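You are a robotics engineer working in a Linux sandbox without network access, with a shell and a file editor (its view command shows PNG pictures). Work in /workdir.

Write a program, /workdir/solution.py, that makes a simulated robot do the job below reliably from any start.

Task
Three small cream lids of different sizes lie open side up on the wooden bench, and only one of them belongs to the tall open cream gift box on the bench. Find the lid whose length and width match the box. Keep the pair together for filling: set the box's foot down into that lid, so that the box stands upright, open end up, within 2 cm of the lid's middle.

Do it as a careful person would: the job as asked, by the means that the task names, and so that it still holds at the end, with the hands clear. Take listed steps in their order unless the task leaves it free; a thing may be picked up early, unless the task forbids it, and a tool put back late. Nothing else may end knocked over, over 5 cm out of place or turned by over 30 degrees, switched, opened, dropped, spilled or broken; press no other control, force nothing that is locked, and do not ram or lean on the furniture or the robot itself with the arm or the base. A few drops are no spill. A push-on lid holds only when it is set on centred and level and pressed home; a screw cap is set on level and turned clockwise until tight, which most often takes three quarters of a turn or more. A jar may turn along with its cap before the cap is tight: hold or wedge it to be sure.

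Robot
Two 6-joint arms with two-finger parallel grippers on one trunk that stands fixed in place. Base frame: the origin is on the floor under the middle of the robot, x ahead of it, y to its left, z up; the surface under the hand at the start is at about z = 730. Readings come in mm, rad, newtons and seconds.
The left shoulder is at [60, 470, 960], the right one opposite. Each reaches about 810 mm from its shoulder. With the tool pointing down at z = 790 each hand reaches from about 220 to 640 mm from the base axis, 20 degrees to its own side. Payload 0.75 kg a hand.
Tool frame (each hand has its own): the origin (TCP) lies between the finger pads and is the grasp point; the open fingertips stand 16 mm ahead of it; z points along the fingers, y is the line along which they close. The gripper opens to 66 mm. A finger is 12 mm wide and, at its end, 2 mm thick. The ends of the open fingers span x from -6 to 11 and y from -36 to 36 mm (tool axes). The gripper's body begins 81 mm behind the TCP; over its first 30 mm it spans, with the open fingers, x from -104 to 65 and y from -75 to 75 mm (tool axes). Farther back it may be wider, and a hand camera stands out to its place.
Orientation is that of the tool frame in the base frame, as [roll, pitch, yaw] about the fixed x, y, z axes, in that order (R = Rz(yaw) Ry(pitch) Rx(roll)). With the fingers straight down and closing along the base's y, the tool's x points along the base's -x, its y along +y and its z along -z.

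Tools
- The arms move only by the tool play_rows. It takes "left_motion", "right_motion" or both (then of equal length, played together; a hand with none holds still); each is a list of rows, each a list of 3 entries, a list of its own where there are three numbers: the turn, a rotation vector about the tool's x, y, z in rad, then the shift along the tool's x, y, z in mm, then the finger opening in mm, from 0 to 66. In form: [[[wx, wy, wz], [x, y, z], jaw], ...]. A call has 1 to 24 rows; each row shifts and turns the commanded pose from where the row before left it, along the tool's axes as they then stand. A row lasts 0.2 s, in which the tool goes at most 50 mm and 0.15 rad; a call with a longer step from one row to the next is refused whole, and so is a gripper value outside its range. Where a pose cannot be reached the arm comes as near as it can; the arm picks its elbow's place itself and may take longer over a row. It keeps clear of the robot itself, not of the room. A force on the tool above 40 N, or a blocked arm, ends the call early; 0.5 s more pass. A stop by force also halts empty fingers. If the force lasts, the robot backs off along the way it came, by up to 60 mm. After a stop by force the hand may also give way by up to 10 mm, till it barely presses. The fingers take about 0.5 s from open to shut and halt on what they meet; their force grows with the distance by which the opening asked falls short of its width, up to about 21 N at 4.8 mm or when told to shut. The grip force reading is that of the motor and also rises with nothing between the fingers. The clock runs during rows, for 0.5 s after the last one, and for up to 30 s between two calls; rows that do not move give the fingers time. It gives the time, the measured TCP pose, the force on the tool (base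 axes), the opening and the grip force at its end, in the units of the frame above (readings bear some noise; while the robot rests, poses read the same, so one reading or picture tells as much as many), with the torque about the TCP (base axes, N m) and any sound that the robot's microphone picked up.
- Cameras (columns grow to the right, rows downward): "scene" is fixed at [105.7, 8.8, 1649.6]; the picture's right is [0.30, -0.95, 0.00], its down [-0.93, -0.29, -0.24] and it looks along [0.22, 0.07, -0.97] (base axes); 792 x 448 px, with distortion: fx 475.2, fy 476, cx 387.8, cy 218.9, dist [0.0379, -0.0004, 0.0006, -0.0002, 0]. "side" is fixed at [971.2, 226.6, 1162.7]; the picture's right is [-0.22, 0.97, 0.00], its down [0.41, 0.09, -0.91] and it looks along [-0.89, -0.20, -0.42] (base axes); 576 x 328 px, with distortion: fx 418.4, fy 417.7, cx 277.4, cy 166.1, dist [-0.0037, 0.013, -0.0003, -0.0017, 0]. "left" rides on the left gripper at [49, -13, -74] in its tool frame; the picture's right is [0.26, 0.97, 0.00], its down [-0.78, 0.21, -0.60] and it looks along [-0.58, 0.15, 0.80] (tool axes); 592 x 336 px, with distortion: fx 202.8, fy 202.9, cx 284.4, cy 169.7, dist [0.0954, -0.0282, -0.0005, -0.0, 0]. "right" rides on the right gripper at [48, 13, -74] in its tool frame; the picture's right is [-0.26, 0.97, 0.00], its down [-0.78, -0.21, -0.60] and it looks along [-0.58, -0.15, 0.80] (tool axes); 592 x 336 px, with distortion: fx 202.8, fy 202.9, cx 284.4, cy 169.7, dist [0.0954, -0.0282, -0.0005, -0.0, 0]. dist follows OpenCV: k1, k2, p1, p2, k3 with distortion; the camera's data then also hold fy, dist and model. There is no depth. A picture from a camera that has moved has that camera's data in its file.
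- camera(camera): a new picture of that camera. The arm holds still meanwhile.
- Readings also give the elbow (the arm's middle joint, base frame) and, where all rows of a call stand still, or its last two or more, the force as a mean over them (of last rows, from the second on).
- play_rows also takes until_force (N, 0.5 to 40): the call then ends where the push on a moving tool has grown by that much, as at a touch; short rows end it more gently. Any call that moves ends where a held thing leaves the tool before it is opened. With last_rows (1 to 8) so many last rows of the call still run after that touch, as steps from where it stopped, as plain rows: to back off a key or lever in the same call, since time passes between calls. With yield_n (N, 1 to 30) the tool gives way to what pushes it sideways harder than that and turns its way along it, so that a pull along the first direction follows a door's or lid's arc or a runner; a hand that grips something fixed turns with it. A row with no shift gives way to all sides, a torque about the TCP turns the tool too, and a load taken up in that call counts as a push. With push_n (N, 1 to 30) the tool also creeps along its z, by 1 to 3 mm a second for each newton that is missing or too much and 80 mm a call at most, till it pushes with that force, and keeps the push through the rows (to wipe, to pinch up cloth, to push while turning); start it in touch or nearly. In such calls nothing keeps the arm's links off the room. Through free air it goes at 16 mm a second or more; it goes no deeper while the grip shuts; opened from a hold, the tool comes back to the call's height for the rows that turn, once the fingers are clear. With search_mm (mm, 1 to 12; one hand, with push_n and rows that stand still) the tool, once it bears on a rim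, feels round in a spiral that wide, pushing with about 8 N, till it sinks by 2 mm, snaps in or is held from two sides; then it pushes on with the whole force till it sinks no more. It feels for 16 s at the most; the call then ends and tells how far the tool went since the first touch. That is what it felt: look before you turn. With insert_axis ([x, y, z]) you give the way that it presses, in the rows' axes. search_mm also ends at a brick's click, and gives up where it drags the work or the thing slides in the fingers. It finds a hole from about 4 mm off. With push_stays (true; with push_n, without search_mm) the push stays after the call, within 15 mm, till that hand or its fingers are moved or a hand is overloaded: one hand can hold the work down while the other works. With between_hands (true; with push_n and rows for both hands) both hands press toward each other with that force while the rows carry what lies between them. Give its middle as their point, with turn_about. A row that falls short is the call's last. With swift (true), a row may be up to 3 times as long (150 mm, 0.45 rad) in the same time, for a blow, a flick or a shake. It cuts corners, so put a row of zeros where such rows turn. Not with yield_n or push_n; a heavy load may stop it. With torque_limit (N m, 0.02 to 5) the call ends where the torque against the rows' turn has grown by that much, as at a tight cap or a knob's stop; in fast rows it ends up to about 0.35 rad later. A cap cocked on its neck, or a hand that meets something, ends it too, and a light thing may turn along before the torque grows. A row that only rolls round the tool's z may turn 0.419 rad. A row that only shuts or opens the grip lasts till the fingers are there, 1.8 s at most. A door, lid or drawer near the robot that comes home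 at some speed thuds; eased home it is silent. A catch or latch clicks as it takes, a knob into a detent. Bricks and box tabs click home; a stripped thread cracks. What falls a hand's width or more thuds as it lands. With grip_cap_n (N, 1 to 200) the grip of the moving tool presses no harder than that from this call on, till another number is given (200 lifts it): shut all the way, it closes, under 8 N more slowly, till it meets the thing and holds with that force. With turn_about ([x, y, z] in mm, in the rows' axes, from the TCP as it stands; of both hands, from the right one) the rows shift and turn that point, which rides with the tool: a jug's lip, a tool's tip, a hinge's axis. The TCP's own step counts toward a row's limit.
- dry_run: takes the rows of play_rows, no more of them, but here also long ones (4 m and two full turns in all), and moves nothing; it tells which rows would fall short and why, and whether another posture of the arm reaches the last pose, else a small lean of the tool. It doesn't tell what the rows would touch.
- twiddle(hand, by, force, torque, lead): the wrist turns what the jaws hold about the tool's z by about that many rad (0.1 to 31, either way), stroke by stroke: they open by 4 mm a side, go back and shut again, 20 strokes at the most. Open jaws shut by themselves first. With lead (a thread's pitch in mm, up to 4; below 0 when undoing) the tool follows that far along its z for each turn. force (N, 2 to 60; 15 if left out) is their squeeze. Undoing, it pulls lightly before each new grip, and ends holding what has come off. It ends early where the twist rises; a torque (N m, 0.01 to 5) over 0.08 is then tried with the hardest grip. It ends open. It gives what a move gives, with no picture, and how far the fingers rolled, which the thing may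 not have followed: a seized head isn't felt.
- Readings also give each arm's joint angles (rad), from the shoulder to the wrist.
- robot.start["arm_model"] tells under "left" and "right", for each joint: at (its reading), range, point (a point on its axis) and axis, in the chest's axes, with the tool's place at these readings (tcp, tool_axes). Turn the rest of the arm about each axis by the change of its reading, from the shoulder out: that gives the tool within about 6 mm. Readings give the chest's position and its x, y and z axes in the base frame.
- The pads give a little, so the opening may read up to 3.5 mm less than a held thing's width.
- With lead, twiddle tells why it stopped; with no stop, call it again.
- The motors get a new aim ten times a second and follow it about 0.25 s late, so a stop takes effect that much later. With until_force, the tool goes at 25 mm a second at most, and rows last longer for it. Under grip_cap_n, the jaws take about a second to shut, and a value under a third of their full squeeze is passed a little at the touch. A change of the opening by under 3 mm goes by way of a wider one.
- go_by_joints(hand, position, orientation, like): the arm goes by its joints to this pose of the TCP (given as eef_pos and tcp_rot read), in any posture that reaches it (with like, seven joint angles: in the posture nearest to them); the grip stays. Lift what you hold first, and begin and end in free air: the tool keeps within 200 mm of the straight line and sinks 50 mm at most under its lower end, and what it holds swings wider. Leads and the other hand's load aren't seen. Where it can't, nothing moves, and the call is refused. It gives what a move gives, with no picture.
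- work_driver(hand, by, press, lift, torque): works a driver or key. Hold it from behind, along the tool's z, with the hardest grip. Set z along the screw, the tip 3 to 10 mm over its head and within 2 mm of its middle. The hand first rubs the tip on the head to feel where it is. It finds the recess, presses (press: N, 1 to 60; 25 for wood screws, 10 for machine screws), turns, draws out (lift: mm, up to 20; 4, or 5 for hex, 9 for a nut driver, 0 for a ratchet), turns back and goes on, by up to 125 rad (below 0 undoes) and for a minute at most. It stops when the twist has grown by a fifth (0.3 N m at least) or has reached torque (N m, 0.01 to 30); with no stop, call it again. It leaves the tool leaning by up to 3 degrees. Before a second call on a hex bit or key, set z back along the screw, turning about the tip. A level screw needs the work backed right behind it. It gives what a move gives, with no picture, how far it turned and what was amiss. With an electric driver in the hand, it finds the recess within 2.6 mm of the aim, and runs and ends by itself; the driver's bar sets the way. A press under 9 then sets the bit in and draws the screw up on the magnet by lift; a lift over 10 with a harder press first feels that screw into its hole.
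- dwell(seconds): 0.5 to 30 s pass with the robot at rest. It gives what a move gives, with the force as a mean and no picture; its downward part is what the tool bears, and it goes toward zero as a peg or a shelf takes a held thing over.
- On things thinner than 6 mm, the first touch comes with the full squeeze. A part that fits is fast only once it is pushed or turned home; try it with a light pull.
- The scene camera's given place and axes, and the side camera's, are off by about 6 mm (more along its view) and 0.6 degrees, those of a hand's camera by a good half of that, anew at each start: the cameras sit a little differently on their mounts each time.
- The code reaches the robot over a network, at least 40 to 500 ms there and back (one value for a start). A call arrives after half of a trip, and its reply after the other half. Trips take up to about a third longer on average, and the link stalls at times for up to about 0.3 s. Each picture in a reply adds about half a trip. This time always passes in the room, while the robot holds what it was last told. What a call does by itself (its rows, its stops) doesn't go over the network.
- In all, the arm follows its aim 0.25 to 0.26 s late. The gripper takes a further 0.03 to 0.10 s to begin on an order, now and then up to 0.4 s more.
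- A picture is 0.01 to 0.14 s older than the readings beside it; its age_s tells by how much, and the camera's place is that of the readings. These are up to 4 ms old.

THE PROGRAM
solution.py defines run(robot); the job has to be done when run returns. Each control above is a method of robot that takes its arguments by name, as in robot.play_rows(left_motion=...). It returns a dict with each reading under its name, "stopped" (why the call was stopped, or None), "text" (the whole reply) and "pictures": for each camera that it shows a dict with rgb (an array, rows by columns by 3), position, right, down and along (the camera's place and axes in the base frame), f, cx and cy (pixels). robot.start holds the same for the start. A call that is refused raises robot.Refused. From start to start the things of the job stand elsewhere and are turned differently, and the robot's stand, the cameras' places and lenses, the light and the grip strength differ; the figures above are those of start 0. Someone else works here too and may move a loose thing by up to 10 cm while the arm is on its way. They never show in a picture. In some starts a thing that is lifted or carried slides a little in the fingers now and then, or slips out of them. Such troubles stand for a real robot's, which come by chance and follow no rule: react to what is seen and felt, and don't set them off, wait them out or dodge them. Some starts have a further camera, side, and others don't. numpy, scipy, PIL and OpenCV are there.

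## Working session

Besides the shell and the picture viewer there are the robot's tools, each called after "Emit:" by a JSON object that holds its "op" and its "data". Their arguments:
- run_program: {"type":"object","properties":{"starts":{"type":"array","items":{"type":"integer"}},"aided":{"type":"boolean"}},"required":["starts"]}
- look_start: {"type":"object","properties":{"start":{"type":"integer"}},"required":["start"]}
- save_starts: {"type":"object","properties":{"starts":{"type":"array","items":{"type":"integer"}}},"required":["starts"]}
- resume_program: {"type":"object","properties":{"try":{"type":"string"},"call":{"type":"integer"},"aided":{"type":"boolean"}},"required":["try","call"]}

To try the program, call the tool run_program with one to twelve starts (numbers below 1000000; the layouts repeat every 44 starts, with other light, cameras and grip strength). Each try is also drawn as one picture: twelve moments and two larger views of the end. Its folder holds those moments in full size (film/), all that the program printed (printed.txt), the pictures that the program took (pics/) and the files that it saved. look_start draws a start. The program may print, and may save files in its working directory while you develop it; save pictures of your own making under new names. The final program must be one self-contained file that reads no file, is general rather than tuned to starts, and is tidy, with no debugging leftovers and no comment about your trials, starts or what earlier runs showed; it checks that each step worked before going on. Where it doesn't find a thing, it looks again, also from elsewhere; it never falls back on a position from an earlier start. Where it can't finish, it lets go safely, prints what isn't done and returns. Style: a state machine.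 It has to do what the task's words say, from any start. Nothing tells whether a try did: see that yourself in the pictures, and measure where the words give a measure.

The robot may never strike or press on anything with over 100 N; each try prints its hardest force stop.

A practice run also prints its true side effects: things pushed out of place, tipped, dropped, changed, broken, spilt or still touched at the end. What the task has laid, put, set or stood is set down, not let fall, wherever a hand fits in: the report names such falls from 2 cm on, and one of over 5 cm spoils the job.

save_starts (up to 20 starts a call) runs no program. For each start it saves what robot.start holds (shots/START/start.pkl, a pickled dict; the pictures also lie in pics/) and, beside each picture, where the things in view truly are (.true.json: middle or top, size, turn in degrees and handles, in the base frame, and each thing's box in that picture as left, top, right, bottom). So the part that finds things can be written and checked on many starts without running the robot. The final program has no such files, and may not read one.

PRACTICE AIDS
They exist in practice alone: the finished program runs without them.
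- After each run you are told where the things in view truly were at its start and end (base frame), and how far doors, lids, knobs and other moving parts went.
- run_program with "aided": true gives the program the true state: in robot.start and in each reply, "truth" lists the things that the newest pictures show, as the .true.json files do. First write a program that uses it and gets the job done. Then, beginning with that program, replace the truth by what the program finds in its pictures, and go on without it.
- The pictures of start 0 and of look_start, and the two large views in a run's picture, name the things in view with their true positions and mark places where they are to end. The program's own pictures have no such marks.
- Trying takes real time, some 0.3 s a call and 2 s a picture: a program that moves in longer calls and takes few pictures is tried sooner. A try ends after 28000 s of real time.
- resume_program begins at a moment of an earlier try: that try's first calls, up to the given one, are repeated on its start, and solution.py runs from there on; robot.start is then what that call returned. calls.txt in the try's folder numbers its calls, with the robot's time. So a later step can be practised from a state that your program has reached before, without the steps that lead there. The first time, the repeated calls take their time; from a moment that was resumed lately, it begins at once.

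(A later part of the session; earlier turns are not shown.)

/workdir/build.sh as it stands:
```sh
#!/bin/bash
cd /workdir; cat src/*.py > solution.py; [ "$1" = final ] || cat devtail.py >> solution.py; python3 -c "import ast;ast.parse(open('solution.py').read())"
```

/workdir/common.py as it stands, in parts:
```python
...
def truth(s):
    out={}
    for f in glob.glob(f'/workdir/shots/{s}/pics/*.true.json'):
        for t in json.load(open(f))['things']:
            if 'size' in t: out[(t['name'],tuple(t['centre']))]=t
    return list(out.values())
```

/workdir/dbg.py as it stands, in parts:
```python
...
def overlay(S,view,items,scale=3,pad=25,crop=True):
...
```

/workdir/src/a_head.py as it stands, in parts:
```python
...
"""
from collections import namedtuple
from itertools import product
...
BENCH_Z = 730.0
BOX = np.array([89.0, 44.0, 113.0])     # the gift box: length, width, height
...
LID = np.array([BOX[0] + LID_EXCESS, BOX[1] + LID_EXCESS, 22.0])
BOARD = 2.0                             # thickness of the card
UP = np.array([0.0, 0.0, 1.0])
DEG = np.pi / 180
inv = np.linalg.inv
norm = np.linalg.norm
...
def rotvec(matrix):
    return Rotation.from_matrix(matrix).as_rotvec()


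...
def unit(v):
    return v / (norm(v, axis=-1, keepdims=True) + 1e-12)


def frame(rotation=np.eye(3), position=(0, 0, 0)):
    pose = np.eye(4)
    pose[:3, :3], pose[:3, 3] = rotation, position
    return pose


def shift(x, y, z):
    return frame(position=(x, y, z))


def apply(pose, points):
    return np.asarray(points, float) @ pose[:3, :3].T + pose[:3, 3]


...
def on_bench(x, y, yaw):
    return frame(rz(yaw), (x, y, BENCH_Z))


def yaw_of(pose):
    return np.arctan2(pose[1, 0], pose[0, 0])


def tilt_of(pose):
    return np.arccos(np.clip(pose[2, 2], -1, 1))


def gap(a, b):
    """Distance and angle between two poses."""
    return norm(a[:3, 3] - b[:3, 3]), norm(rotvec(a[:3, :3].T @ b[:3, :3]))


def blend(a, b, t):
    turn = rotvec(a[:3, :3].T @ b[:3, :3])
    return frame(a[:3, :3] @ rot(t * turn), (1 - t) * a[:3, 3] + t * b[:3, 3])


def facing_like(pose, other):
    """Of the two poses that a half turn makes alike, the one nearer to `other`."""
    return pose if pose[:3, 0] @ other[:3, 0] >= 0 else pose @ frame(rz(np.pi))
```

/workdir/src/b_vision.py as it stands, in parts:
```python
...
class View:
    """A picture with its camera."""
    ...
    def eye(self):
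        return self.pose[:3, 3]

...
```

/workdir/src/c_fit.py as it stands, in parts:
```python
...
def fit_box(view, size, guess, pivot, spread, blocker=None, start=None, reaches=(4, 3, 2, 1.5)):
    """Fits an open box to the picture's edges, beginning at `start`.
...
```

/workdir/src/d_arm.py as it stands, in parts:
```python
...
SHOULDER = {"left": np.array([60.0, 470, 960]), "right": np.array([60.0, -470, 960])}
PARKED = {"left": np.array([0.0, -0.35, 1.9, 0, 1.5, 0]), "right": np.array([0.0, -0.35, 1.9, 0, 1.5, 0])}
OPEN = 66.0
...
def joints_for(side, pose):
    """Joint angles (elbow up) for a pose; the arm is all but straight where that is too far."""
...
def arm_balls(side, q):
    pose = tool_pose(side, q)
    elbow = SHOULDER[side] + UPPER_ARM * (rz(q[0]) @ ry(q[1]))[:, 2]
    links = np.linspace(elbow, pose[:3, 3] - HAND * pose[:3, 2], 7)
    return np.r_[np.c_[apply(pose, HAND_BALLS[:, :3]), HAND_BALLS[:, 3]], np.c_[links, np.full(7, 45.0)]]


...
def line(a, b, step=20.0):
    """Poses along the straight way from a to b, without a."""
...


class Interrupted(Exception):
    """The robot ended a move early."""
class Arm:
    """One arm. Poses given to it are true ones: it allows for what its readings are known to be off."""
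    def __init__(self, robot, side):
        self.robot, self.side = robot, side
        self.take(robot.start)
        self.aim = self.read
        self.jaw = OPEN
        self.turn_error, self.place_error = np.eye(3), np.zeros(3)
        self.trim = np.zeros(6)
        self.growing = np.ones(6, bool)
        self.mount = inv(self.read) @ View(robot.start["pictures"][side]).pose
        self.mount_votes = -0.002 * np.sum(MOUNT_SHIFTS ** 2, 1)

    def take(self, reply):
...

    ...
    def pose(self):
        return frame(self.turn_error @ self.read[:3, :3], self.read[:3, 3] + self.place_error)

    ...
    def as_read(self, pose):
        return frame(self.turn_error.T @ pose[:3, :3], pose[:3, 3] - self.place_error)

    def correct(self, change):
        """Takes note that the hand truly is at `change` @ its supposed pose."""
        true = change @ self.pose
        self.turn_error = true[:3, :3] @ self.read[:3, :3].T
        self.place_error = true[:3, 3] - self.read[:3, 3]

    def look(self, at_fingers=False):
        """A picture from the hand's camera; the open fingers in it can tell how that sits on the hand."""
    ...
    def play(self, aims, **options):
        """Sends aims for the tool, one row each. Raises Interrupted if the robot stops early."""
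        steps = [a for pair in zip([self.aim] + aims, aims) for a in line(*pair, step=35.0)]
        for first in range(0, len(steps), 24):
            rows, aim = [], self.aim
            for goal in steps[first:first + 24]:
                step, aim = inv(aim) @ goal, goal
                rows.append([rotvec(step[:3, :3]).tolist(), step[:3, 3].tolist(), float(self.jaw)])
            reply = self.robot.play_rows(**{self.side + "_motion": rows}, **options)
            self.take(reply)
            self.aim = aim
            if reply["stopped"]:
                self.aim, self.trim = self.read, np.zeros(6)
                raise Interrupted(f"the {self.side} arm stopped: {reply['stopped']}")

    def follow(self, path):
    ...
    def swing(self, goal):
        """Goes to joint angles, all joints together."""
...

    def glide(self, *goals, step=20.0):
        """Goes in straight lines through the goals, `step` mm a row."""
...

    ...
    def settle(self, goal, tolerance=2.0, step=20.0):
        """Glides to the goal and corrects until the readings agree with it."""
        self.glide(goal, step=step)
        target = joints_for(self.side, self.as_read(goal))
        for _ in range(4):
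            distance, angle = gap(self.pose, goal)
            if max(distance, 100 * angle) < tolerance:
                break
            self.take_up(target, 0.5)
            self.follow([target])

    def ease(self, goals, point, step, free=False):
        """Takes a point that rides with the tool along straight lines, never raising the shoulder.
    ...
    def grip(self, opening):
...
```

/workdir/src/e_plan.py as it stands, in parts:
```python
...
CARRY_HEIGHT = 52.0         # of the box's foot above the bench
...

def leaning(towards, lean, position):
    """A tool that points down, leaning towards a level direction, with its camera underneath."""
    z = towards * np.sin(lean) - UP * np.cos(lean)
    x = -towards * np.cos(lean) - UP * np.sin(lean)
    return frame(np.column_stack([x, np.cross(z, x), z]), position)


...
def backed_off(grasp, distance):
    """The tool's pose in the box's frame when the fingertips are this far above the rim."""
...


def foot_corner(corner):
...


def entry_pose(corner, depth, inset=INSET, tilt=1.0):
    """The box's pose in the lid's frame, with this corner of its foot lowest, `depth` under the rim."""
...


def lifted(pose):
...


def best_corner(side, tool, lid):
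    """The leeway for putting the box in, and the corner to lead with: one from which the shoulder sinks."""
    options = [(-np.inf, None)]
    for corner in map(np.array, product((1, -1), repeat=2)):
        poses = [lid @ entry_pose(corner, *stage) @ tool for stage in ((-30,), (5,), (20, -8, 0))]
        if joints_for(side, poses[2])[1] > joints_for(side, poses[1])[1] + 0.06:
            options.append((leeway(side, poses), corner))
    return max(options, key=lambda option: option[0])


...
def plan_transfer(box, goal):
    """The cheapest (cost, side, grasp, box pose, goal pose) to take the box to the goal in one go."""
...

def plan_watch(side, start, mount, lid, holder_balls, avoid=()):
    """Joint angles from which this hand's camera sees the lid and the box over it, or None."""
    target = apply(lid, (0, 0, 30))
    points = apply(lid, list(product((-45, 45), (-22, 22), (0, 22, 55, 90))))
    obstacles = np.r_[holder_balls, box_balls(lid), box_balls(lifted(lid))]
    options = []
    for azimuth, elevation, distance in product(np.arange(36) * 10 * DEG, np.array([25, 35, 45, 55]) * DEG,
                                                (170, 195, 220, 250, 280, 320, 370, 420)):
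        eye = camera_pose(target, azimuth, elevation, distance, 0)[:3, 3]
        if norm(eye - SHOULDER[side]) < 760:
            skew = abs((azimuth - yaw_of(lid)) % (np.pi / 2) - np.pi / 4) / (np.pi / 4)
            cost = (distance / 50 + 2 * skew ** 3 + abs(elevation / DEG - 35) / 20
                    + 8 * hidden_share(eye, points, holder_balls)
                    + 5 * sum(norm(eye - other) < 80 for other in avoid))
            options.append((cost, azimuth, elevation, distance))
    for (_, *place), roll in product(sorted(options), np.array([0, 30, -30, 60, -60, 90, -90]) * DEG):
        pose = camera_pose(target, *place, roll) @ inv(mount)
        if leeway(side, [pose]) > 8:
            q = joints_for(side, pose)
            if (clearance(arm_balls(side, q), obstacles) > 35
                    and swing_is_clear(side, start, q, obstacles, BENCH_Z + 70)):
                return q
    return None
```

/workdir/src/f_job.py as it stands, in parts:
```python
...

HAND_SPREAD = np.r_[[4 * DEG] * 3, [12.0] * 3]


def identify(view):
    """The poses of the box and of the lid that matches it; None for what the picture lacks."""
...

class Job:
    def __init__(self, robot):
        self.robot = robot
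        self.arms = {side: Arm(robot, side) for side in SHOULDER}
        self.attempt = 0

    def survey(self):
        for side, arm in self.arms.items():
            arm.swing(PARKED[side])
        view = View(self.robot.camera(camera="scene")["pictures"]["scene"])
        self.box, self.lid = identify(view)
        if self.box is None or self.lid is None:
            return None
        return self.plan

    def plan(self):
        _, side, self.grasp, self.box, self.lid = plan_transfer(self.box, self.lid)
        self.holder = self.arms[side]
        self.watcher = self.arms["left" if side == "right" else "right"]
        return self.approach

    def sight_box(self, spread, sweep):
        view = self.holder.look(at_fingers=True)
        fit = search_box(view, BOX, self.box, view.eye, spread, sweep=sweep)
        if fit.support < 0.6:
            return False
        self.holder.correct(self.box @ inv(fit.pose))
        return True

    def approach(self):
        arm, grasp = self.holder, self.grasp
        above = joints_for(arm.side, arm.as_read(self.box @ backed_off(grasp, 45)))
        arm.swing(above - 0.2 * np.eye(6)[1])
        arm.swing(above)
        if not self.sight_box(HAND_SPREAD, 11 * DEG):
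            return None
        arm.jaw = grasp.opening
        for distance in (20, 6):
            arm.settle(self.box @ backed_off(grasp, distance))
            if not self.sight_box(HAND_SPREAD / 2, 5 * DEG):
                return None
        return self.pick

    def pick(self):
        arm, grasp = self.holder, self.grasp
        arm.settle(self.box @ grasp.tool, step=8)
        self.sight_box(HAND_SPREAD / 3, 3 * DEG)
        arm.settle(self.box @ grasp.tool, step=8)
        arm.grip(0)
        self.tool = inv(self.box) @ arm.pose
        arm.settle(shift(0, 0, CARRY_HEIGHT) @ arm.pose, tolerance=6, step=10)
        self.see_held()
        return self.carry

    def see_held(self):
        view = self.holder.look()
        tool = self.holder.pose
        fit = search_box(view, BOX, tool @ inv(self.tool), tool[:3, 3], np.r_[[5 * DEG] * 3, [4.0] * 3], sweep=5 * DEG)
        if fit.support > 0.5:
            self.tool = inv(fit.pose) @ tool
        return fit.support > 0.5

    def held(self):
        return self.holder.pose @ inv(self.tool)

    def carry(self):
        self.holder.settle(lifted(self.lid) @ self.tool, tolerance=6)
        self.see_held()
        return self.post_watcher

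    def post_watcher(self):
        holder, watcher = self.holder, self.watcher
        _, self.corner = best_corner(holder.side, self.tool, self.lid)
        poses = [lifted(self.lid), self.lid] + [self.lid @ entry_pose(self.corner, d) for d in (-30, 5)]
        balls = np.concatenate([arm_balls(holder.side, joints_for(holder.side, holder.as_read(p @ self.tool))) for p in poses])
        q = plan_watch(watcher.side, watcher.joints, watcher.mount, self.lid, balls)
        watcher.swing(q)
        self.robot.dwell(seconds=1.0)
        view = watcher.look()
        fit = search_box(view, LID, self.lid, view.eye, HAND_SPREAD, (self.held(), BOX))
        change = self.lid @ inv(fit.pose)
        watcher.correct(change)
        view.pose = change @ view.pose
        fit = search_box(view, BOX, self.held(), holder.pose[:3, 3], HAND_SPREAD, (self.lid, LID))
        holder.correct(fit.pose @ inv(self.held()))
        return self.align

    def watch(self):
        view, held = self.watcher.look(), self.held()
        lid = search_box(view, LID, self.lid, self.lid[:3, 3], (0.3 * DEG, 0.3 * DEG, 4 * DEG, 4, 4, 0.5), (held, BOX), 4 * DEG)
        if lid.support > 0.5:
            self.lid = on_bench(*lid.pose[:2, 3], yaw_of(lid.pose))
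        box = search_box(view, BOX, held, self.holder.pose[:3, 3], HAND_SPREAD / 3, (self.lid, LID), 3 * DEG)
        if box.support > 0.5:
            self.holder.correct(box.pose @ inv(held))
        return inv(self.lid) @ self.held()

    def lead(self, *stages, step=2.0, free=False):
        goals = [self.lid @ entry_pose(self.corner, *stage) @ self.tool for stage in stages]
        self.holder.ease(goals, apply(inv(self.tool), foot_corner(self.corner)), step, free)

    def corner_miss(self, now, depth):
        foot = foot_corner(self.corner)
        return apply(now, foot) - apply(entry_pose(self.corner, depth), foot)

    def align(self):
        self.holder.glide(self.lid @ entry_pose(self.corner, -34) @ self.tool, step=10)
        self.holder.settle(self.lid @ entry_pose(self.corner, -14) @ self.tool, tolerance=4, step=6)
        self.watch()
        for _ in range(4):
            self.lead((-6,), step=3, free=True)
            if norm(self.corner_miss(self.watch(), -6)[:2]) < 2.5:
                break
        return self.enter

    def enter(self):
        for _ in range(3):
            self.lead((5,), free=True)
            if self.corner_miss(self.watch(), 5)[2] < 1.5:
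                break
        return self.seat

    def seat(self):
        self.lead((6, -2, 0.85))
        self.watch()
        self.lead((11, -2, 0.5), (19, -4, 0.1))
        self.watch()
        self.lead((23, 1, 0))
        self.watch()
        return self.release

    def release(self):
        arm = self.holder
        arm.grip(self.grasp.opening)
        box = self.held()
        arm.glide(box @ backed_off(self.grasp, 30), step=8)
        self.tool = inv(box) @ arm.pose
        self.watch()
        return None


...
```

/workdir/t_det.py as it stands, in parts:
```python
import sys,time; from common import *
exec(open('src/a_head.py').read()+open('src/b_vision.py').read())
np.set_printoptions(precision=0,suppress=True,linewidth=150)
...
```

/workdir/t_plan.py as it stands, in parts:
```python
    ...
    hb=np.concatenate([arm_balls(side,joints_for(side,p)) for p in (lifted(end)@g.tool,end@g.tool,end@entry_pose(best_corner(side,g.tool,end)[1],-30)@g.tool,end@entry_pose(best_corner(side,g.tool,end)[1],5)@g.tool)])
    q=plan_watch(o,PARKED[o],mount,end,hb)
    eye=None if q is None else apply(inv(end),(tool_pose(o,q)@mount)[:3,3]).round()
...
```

```bash
cd /workdir; python3 - <<'E'
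p='src/d_arm.py'; s=open(p).read()
s=s.replace("""                self.aim, self.trim = self.read, np.zeros(6)
                raise Interrupted(f"the {self.side} arm stopped: {reply['stopped']}")
""","""                self.aim_anew(reply)
                raise Interrupted(f"the {self.side} arm stopped: {reply['stopped']}")

    def aim_anew(self, reply):
        \"\"\"After a stop it is unknown how far the aim had got: sets it to where the tool is.\"\"\"
        self.aim, self.trim = self.read, np.zeros(6)
        try:
            self.take(self.robot.go_by_joints(hand=self.side, position=reply[self.side + "_eef_pos"],
                                              orientation=reply[self.side + "_tcp_rot"]))
        except self.robot.Refused:
            pass
""")
s=s.replace("        self.turn_error, self.place_error = np.eye(3), np.zeros(3)\n","        self.error = np.eye(4)      # of the readings: a turn about the tool's origin and a shift\n")
s=s.replace("frame(self.turn_error @ self.read[:3, :3], self.read[:3, 3] + self.place_error)","frame(self.error[:3, :3] @ self.read[:3, :3], self.read[:3, 3] + self.error[:3, 3])")
s=s.replace("frame(self.turn_error.T @ pose[:3, :3], pose[:3, 3] - self.place_error)","frame(self.error[:3, :3].T @ pose[:3, :3], pose[:3, 3] - self.error[:3, 3])")
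s=s.replace("""        self.turn_error = true[:3, :3] @ self.read[:3, :3].T
        self.place_error = true[:3, 3] - self.read[:3, 3]
""","""        self.error = frame(true[:3, :3] @ self.read[:3, :3].T, true[:3, 3] - self.read[:3, 3])
""")
s=s.replace("""    def correct(self, change):""","""    def joints_at(self, pose):
        return joints_for(self.side, self.as_read(pose))

    def correct(self, change):""")
s=s.replace("target = joints_for(self.side, self.as_read(goal))","target = self.joints_at(goal)")
open(p,'w').write(s)

p='src/e_plan.py'; s=open(p).read()
s=s.replace("""                    + 5 * sum(norm(eye - other) < 80 for other in avoid))""","""                    + 24 * sum(max(unit(target - eye) @ sight - 0.5, 0) ** 2 for sight in sights))""")
s=s.replace("holder_balls, avoid=()):\n    \"\"\"Joint angles from which this hand's camera sees the lid and the box over it, or None.\"\"\"","holder_balls, sights):\n    \"\"\"Joint angles from which this hand's camera sees the lid and the box over it, or None.\n\n    It prefers a line of sight that differs from the given ones.\n    \"\"\"")
s=s.replace("poses = [lid @ entry_pose(corner, *stage) @ tool for stage in ((-30,), (5,), (20, -8, 0))]","poses = [lid @ entry_pose(corner, *stage) @ tool for stage in ((HOVER,), (ENTRY,), SEATING[-1])]")
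s=s.replace("\n\ndef leaning(","""HOVER, ENTRY = -28.0, 5.5   # its depth under the lid's rim while it is measured, and as it goes in
# From there on: depth, distance from the walls (below 0 it drags the lid into line) and share of the tilt.
SEATING = ((6.5, -2, 0.85), (11, -5, 0.5), (19, -7, 0.1), (23, -7, 0))


def leaning(""",1)
open(p,'w').write(s)

p='src/f_job.py'; s=open(p).read()
s=s[:s.index("class Job:")]+'''class Job:
    """A state machine: each state does one step, checks it and returns the next state."""

    def __init__(self, robot):
        self.robot = robot
        self.arms = {side: Arm(robot, side) for side in SHOULDER}
        self.holder = self.watcher = None
        self.box = self.lid = None      # where they stand; the box's place is kept while it is carried
        self.grasp = self.corner = None
        self.tool = None                # the tool's pose in the frame of the box, while it holds that
        self.trouble = None

    # ---- looking

    def overviews(self):
        for name in ("scene", "side"):
            if name in self.robot.start["pictures"]:
                yield View(self.robot.camera(camera=name)["pictures"][name])

    def sight_box(self, spread, sweep):
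        """Finds the standing box in the holder's camera, which tells where that hand truly is."""
        view = self.holder.look(at_fingers=True)
        fit = search_box(view, BOX, self.box, view.eye, spread, sweep=sweep)
        if fit.support > 0.6:
            self.holder.correct(self.box @ inv(fit.pose))
        return fit.support > 0.6

    def held(self):
        return self.holder.pose @ inv(self.tool)

    def grips(self):
        return self.tool is not None and -4 < self.holder.width - self.grasp.width < 5 and self.holder.width > 0.4

    def see_held(self):
        """Takes note of how the box sits in the fingers. Tells whether it is there."""
        view, held = self.holder.look(), self.held()
        fit = search_box(view, BOX, held, self.holder.pose[:3, 3], SLIP_SPREAD, sweep=6 * DEG)
        if fit.support > 0.5 and gap(fit.pose, held)[0] > 1.5:
            self.tool = inv(fit.pose) @ self.holder.pose
        return fit.support > 0.5 and self.grips()

    def post_watcher(self, sights):
        holder, watcher = self.holder, self.watcher
        poses = [self.lid @ entry_pose(self.corner, *stage) for stage in ((HOVER,), (ENTRY,)) + SEATING]
        balls = np.concatenate([arm_balls(holder.side, holder.joints_at(pose @ self.tool)) for pose in poses])
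        q = plan_watch(watcher.side, watcher.joints, watcher.mount, self.lid, balls, sights)
        if q is not None:
            watcher.swing(q)
            self.robot.dwell(seconds=0.5)
        return q is not None

    def sight_pair(self):
        """The held box's pose as the watcher sees it beside the lid, or None; and the line of sight."""
        view = self.watcher.look()
        lid = search_box(view, LID, self.lid, view.eye, HAND_SPREAD, (self.held(), BOX))
        if lid.support < 0.6 or lid.pieces < 10:
            return None, unit(self.lid[:3, 3] - view.eye)
        self.watcher.correct(self.lid @ inv(lid.pose))
        view.pose = self.lid @ inv(lid.pose) @ view.pose
        box = search_box(view, BOX, self.held(), self.holder.pose[:3, 3], HAND_SPREAD, (self.lid, LID))
        return box.pose if box.support > 0.55 else None, unit(box.pose[:3, 3] - view.eye)

    def track(self):
        """Checks that lid and box are where they should be, and corrects across the line of sight."""
        view, held = self.watcher.look(), self.held()
        lid = fit_box(view, LID, self.lid, self.lid[:3, 3], FLAT_SPREAD, (held, BOX))
        box = fit_box(view, BOX, held, held[:3, 3], HAND_SPREAD / 6, (self.lid, LID), reaches=(3, 2, 1.5))
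        if min(lid.support, box.support) < 0.5 or gap(lid.pose, self.lid)[0] > 4:
            return False
        sight, miss = unit(held[:3, 3] - view.eye), box.pose[:3, 3] - held[:3, 3]
        self.holder.correct(shift(*(miss - sight * (miss @ sight))))
        return True

    def seen_seated(self, guess):
        """Whether the watcher sees the box upright on the bench's level, with the lid round its foot."""
        view = self.watcher.look()
        box = search_box(view, BOX, guess, apply(guess, BOX[2] * UP), HAND_SPREAD / 2,
                         (levelled(guess), LID), 3 * DEG)
        lid = fit_box(view, LID, levelled(box.pose), box.pose[:3, 3], FLAT_SPREAD, (box.pose, BOX))
        return (box.support > 0.5 and is_down(box.pose)
                and lid.support > 0.35 and norm(lid.pose[:2, 3] - box.pose[:2, 3]) < 8)

    # ---- moving

    def lead(self, *stages, step=2.0, free=False):
        """Takes the leading corner of the box's foot through stages of entry_pose."""
        goals = [self.lid @ entry_pose(self.corner, *stage) @ self.tool for stage in stages]
        self.holder.ease(goals, apply(inv(self.tool), foot_corner(self.corner)), step, free)

    def lead_to(self, depth):
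        """Takes the leading corner to this depth through free air. Tells whether it got there."""
        for _ in range(4):
            self.lead((depth,), step=3.0, free=True)
            now, goal = (apply(pose, foot_corner(self.corner))
                         for pose in (inv(self.lid) @ self.held(), entry_pose(self.corner, depth)))
            if norm(now[:2] - goal[:2]) < 2.5 and -2.5 < now[2] - goal[2] < 1.5:
                break
        return norm(now[:2] - goal[:2]) < 5 and now[2] - goal[2] < 2.5

    def rise(self, arm):
        arm.swing(arm.joints - 0.2 * np.eye(6)[1])

    def park(self):
        for arm in (self.watcher, *self.arms.values()):
            if arm is not None and abs(arm.joints - PARKED).max() > 0.1:
                arm.swing(PARKED)

    # ---- states

    def survey(self):
        """Finds the box and the lid that matches it, with the arms out of the way."""
        self.park()
        box = lid = None
        for view in self.overviews():
            found = identify(view)
            box, lid = (new if old is None else old for old, new in zip((box, lid), found))
            if box is not None and lid is not None:
                self.box, self.lid = box, lid
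                return self.plan
        self.trouble = f"the {'box' if box is None else 'matching lid'} was not found"
        return self.survey

    def plan(self):
        _, side, grasp, box, lid = plan_transfer(self.box, self.lid)
        if side is None:
            self.trouble = "no hand can take the box to the lid"
            return self.survey
        self.grasp, self.box, self.lid = grasp, box, lid
        self.holder, self.watcher = self.arms[side], self.arms["left" if side == "right" else "right"]
        self.holder.error = self.watcher.error = np.eye(4)
        return self.approach

    def approach(self):
        """Brings the open fingers down round the box, sighting it at each stage."""
        arm, grasp = self.holder, self.grasp
        above = arm.joints_at(self.box @ backed_off(grasp, 45))
        arm.jaw = OPEN
        arm.swing(above - 0.2 * np.eye(6)[1])
        arm.swing(above)
        seen = self.sight_box(HAND_SPREAD, 11 * DEG)
        arm.jaw = grasp.opening
        for pose in (backed_off(grasp, 20), backed_off(grasp, 6), grasp.tool):
            if seen:
                arm.settle(self.box @ pose, step=10)
                seen = self.sight_box(HAND_SPREAD / 2, 5 * DEG)
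        if not seen:
            self.trouble = "the box was not where it had been seen"
            return self.withdraw
        return self.pick

    def pick(self):
        arm = self.holder
        arm.settle(self.box @ self.grasp.tool, step=8)
        arm.grip(0)
        self.tool, self.error_at_pick = inv(self.box) @ arm.pose, arm.error
        if self.grips():
            arm.settle(lifted(arm.pose), tolerance=6, step=10)
            if self.see_held():
                return self.carry
        self.trouble = "the box was not gripped"
        return self.put_back

    def carry(self):
        """Takes the box over the lid and tilts it there."""
        arm = self.holder
        room, self.corner = best_corner(arm.side, self.tool, self.lid)
        if room < 0:
            self.trouble = "the lid is out of reach with this grip"
            return self.put_back
        arm.glide(lifted(self.lid) @ self.tool, step=15)
        arm.glide(self.lid @ entry_pose(self.corner, HOVER - 8) @ self.tool, step=10)
        self.lead((HOVER,), step=3.0, free=True)
        return self.measure if self.see_held() else self.put_back

    def measure(self):
        """Finds where the box hangs over the lid, from two directions: one tells the distance poorly."""
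        sightings, sights = [], []
        while len(sightings) < 2 and len(sights) < 2 + len(sightings) and self.post_watcher(sights):
            pose, sight = self.sight_pair()
            sights.append(sight)
            if pose is not None:
                sightings.append((pose, sight))
                self.holder.correct(pose @ inv(self.held()))
        if not sightings:
            self.trouble = "the lid was not where it had been seen"
            return self.find_lid
        pose = triangulate(sightings)
        self.holder.correct(pose @ inv(self.held()))
        self.watcher.correct(shift(*(pose[:3, 3] - sightings[-1][0][:3, 3])))
        return self.enter

    def enter(self):
        """Lowers the leading corner into the lid."""
        if self.lead_to(-12) and self.see_held() and self.track() and self.lead_to(ENTRY):
            return self.seat
        self.trouble = "the box's foot did not get into the lid"
        return self.lift_out

    def seat(self):
        """Slides that corner into the lid's corner, then rights the box and lowers it."""
        self.lead(*SEATING)
        if self.see_held() and self.seen_seated(self.held()):
            return self.release
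        self.trouble = "the box did not go down into the lid"
        return self.lift_out

    def release(self):
        box = self.held()
        self.let_go(box)
        self.lid = levelled(box)
        if self.seen_seated(box):
            self.trouble = None
            return self.finish
        self.trouble = "the box did not stay seated in the lid"
        return self.survey

    def finish(self):
        self.park()
        return None

    def let_go(self, box):
        arm, self.tool = self.holder, None
        arm.grip(self.grasp.opening)
        arm.trim = np.zeros(6)
        arm.glide(shift(*box[:3, :3] @ self.grasp.way_in * 55) @ arm.pose, step=8)
        self.rise(arm)

    def withdraw(self):
        self.let_go(self.box)
        return self.survey

    def lift_out(self):
        """Lifts the box clear of the lid for another go."""
        arm = self.holder
        arm.trim = np.zeros(6)
        arm.glide(shift(0, 0, BENCH_Z + CARRY_HEIGHT - self.held()[2, 3]) @ arm.pose, step=6)
        return self.find_lid if self.see_held() else self.put_back

    def find_lid(self):
        self.watcher.swing(PARKED)
        self.holder.error = self.error_at_pick
        self.holder.glide(lifted(self.box) @ self.tool, step=15)
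        for view in self.overviews():
            lid = identify(view)[1]
            if lid is not None:
                self.lid = facing_like(lid, self.lid)
                return self.carry
        return self.put_back

    def put_back(self):
        """Stands the box, if it is in the fingers, where it came from."""
        if self.grips():
            self.watcher.swing(PARKED)
            self.holder.error = self.error_at_pick
            self.holder.glide(lifted(self.box) @ self.tool, step=15)
            self.holder.settle(shift(0, 0, 8) @ self.box @ self.tool, step=8)
            self.holder.glide(shift(0, 0, -3) @ self.box @ self.tool, step=3)
        return self.withdraw

    def recover(self):
        return self.lift_out if self.grips() else self.withdraw


def run(robot):
    job = Job(robot)
    state, visits = job.survey, Counter()
    while state:
        visits[state] += 1
        if visits[state] > 4:
            break
        try:
            state = state()
        except Interrupted as stop:
            job.trouble, state = str(stop), job.recover
    print("Done: the box stands in its lid." if job.trouble is None else f"Not done: {job.trouble}.")
'''
s=s.replace('''HAND_SPREAD = np.r_[[4 * DEG] * 3, [12.0] * 3]
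''','''# How far poses may be off (three turns, three shifts): a hand from its readings,
# the box in the fingers, and a lid that lies flat on the bench.
HAND_SPREAD = np.r_[[4 * DEG] * 3, [12.0] * 3]
SLIP_SPREAD = np.r_[[5 * DEG] * 3, [4.0] * 3]
FLAT_SPREAD = np.array([0.3 * DEG, 0.3 * DEG, 3 * DEG, 3, 3, 0.5])


def levelled(pose):
    return on_bench(*pose[:2, 3], yaw_of(pose))


def is_down(box):
    return box[2, 3] - BENCH_Z < BOARD + 7 and tilt_of(box) < 5 * DEG


def triangulate(sightings):
    """One pose from (pose, line of sight) pairs, each of which is uncertain along that line."""
    weights = [np.eye(3) - 0.98 * np.outer(sight, sight) for _, sight in sightings]
    place = np.linalg.solve(sum(weights), sum(w @ pose[:3, 3] for w, (pose, _) in zip(weights, sightings)))
    return frame(blend(sightings[0][0], sightings[-1][0], 0.5)[:3, :3], place)
''')
open(p,'w').write(s)
p='src/a_head.py'; s=open(p).read(); s=s.replace("import namedtuple","import Counter, namedtuple"); open(p,'w').write(s)
p='src/d_arm.py'; s=open(p).read()
s=s.replace('''PARKED = {"left": np.array([0.0, -0.35, 1.9, 0, 1.5, 0]), "right": np.array([0.0, -0.35, 1.9, 0, 1.5, 0])}''','PARKED = np.array([0.0, -0.35, 1.9, 0, 1.5, 0])'); open(p,'w').write(s)
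E
cat > devtail.py <<'E'

# ======================= DEV LOGGING =======================
import sys, pickle, time, io
sys.path.insert(0,'/workdir')
import dbg
np.set_printoptions(precision=1,suppress=True,linewidth=200)
_S=globals(); _LOG=[]; _IMS=[0]; _state=['']; _n=[0]; _T=[None,None]; _OUT=[]; _depth=[0]
def _p(*a):
    b=io.StringIO(); print(*a,file=b); _OUT.append(b.getvalue())
def _logged(fn):
    def g(view,size,guess,pivot,spread,blocker=None,*a,**k):
        _depth[0]+=1; f=fn(view,size,guess,pivot,spread,blocker,*a,**k); _depth[0]-=1
        if _depth[0]: return f
        C=f.pose@inv(guess); c=guess[:3,3]
        _p(f"   fit#{_IMS[0]} {'box' if size[2]>50 else 'lid'} sup {f.support:.2f} n {f.pieces:.0f} d",apply(C,c)-c,rotvec(C[:3,:3])/DEG)
        _LOG.append(dict(kind='fit',fn=fn.__name__,state=_state[0],rgb=(view.rgb-15).astype(np.uint8),view={k:v for k,v in view.__dict__.items() if k!='rgb'},pose=view.pose.copy(),args=(size,guess,pivot,spread,blocker,a,k),fit=tuple(f),call=_n[0]))
        try:
            im=dbg.overlay(_S,view,[(size,guess,blocker,(255,0,0)),(size,f.pose,blocker,(0,0,255))],pad=30).copy()
            cv2.putText(im,f'{_IMS[0]} {_state[0]} {f.support:.2f}',(5,22),0,0.8,(0,255,0),2)
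            cv2.imwrite(f'fit{_IMS[0]:02d}.jpg',im)
        except Exception: cv2.imwrite(f'fit{_IMS[0]:02d}.jpg',(view.rgb-15).astype(np.uint8)[:,:,::-1])
        _IMS[0]+=1
        return f
    return g
search_box=_logged(search_box); fit_box=_logged(fit_box)
class _Robot:
    def __init__(s,r):
        s.r=r; s.start=r.start; s.Refused=r.Refused
        _LOG.append(dict(kind='start',call=0,state='',reply={a:b for a,b in r.start.items() if a!='pictures'})); _p('   cameras',list(r.start['pictures']))
    def __getattr__(s,name):
        f=getattr(s.r,name)
        def g(**k):
            r=f(**k); _n[0]+=1
            _LOG.append(dict(kind=name,state=_state[0],args=k,call=_n[0],reply={a:b for a,b in r.items() if a not in('pictures',)}))
            if name=='camera' and k['camera'] in('scene','side'): _LOG[-1]['picture']=r['pictures'][k['camera']]
            if r.get('stopped'): _p('   STOPPED call',_n[0],name,r['stopped'])
            if r.get('heard'): _p('   HEARD call',_n[0],r['heard'])
            if name=='camera' and 'truth' in r:
                t={x['name'][10:]:x for x in r['truth'] if x['name'].startswith('wide')}
                u=' '.join(f"{a} {np.array(x['centre']).astype(int)} {x['yaw']:.0f} t{x['tilt']} f{x['foot_top_z'][0]-730:.0f};" for a,x in t.items())
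                if u!=_T[1]: _p('   truth@%d'%_n[0],u)
                _T[:]=t,u
            return r
        return g
def _wrap(name,after):
    if not hasattr(Job,name): return
    f=getattr(Job,name)
    def g(self,*a,**k):
        r=f(self,*a,**k); after(self,r,*a); return r
    g.__name__=name; setattr(Job,name,g)
def _rel(self,what):
    if self.tool is None: _p('  ',what); return
    H=self.held(); D=inv(self.lid)@H; e=Rotation.from_matrix(D[:3,:3]).as_euler('xyz')/DEG; t=_T[0]; err=''
    if what.startswith(('measure','track')) and t and len(t)==2: err='ERR %s'%(apply(H,(0,0,56.5))-apply(self.lid,(0,0,11))-(np.array(t['box']['centre'])-t['box lid']['centre']))
    c=apply(D,foot_corner(self.corner)); _p('  ',what,'call',_n[0],'inset',LID[:2]/2-BOARD-c[:2]*self.corner,'depth %.1f'%(LID[2]-c[2]),'rpy',e,err)
for _k in ('measure','track','lead_to','seen_seated'): _wrap(_k,lambda s,r,*a,k=_k:_rel(s,f'{k} {getattr(r,"__name__",r)}'))
_wrap('sight_pair',lambda s,r:_p('   sight',r[1]*100,'eye dist',round(norm((s.watcher.pose@s.watcher.mount)[:3,3]-s.lid[:3,3]))))
_wrap('see_held',lambda s,r:_p('   in hand',r,s.tool[:3,3]-s.grasp.tool[:3,3],rotvec(s.tool[:3,:3]@s.grasp.tool[:3,:3].T)/DEG,'width',s.holder.width))
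_wrap('sight_box',lambda s,r,*a:_p('   sight',r,'off grasp',(inv(s.box)@s.holder.pose)[:3,3]-s.grasp.tool[:3,3],'err',s.holder.error[:3,3],rotvec(s.holder.error[:3,:3])/DEG))
_wrap('plan',lambda s,r:s.grasp and _p('   plan',s.holder.side,'width',s.grasp.width,'lean',round(np.arccos(-s.grasp.tool[2,2])/DEG),s.grasp.tool[:3,3],'box',s.box[:2,3],round(yaw_of(s.box)/DEG),'lid',s.lid[:2,3],round(yaw_of(s.lid)/DEG)))
def _st(name):
    f=getattr(Job,name)
    def g(self):
        _state[0]=name; _p('STATE',name,'call',_n[0],'' if self.trouble==_st.last else self.trouble); _st.last=self.trouble; _st.seq.append(name); return f(self)
    g.__name__=name; setattr(Job,name,g)
_st.last=None; _st.seq=[]
import inspect
for _k in [k for k in list(Job.__dict__) if k in 'survey plan approach pick carry measure enter seat release finish withdraw lift_out find_lid put_back recover give_up raise_box stand_up verify'.split()]: _st(_k)
_run=run
def run(robot):
    try: _run(_Robot(robot))
    finally:
        pickle.dump(_LOG,open('log.pkl','wb')); open('out.txt','w').write(''.join(_OUT)); print(' '.join(_st.seq))
E
./build.sh; sed -i 's/PARKED\[o\]/PARKED/; s/end,hb)/end,hb,[])/' t_plan.py; python3 t_plan.py | awk '{print $1,$4,$6,$7}' | paste - - - - - - - -
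```

```text
0 1.7 wide 30	1 0.9 wide 20	2 3.8 wide 30	3 0.5 wide 20	4 3.3 wide 30	5 4.3 pinch 20	6 5.4 pinch 30	7 7.7 pinch 30
8 5.8 pinch 30	9 6.0 pinch 30	10 4.4 wide 30	11 6.1 pinch 30	12 1.0 wide 20	13 3.0 wide 30	14 2.5 wide 30	15 4.5 pinch 20
16 7.6 wide 50	17 4.7 pinch 20	18 5.8 pinch 30	19 4.3 wide 40	20 5.6 pinch 30	21 2.3 wide 30	22 3.5 wide 30	23 9.9 pinch 30
24 2.2 wide 30	25 9.5 pinch 30	26 0.1 wide 10	27 2.4 wide 30	28 1.0 wide 20	29 5.4 pinch 30	30 2.2 wide 30	31 5.4 pinch 30
```

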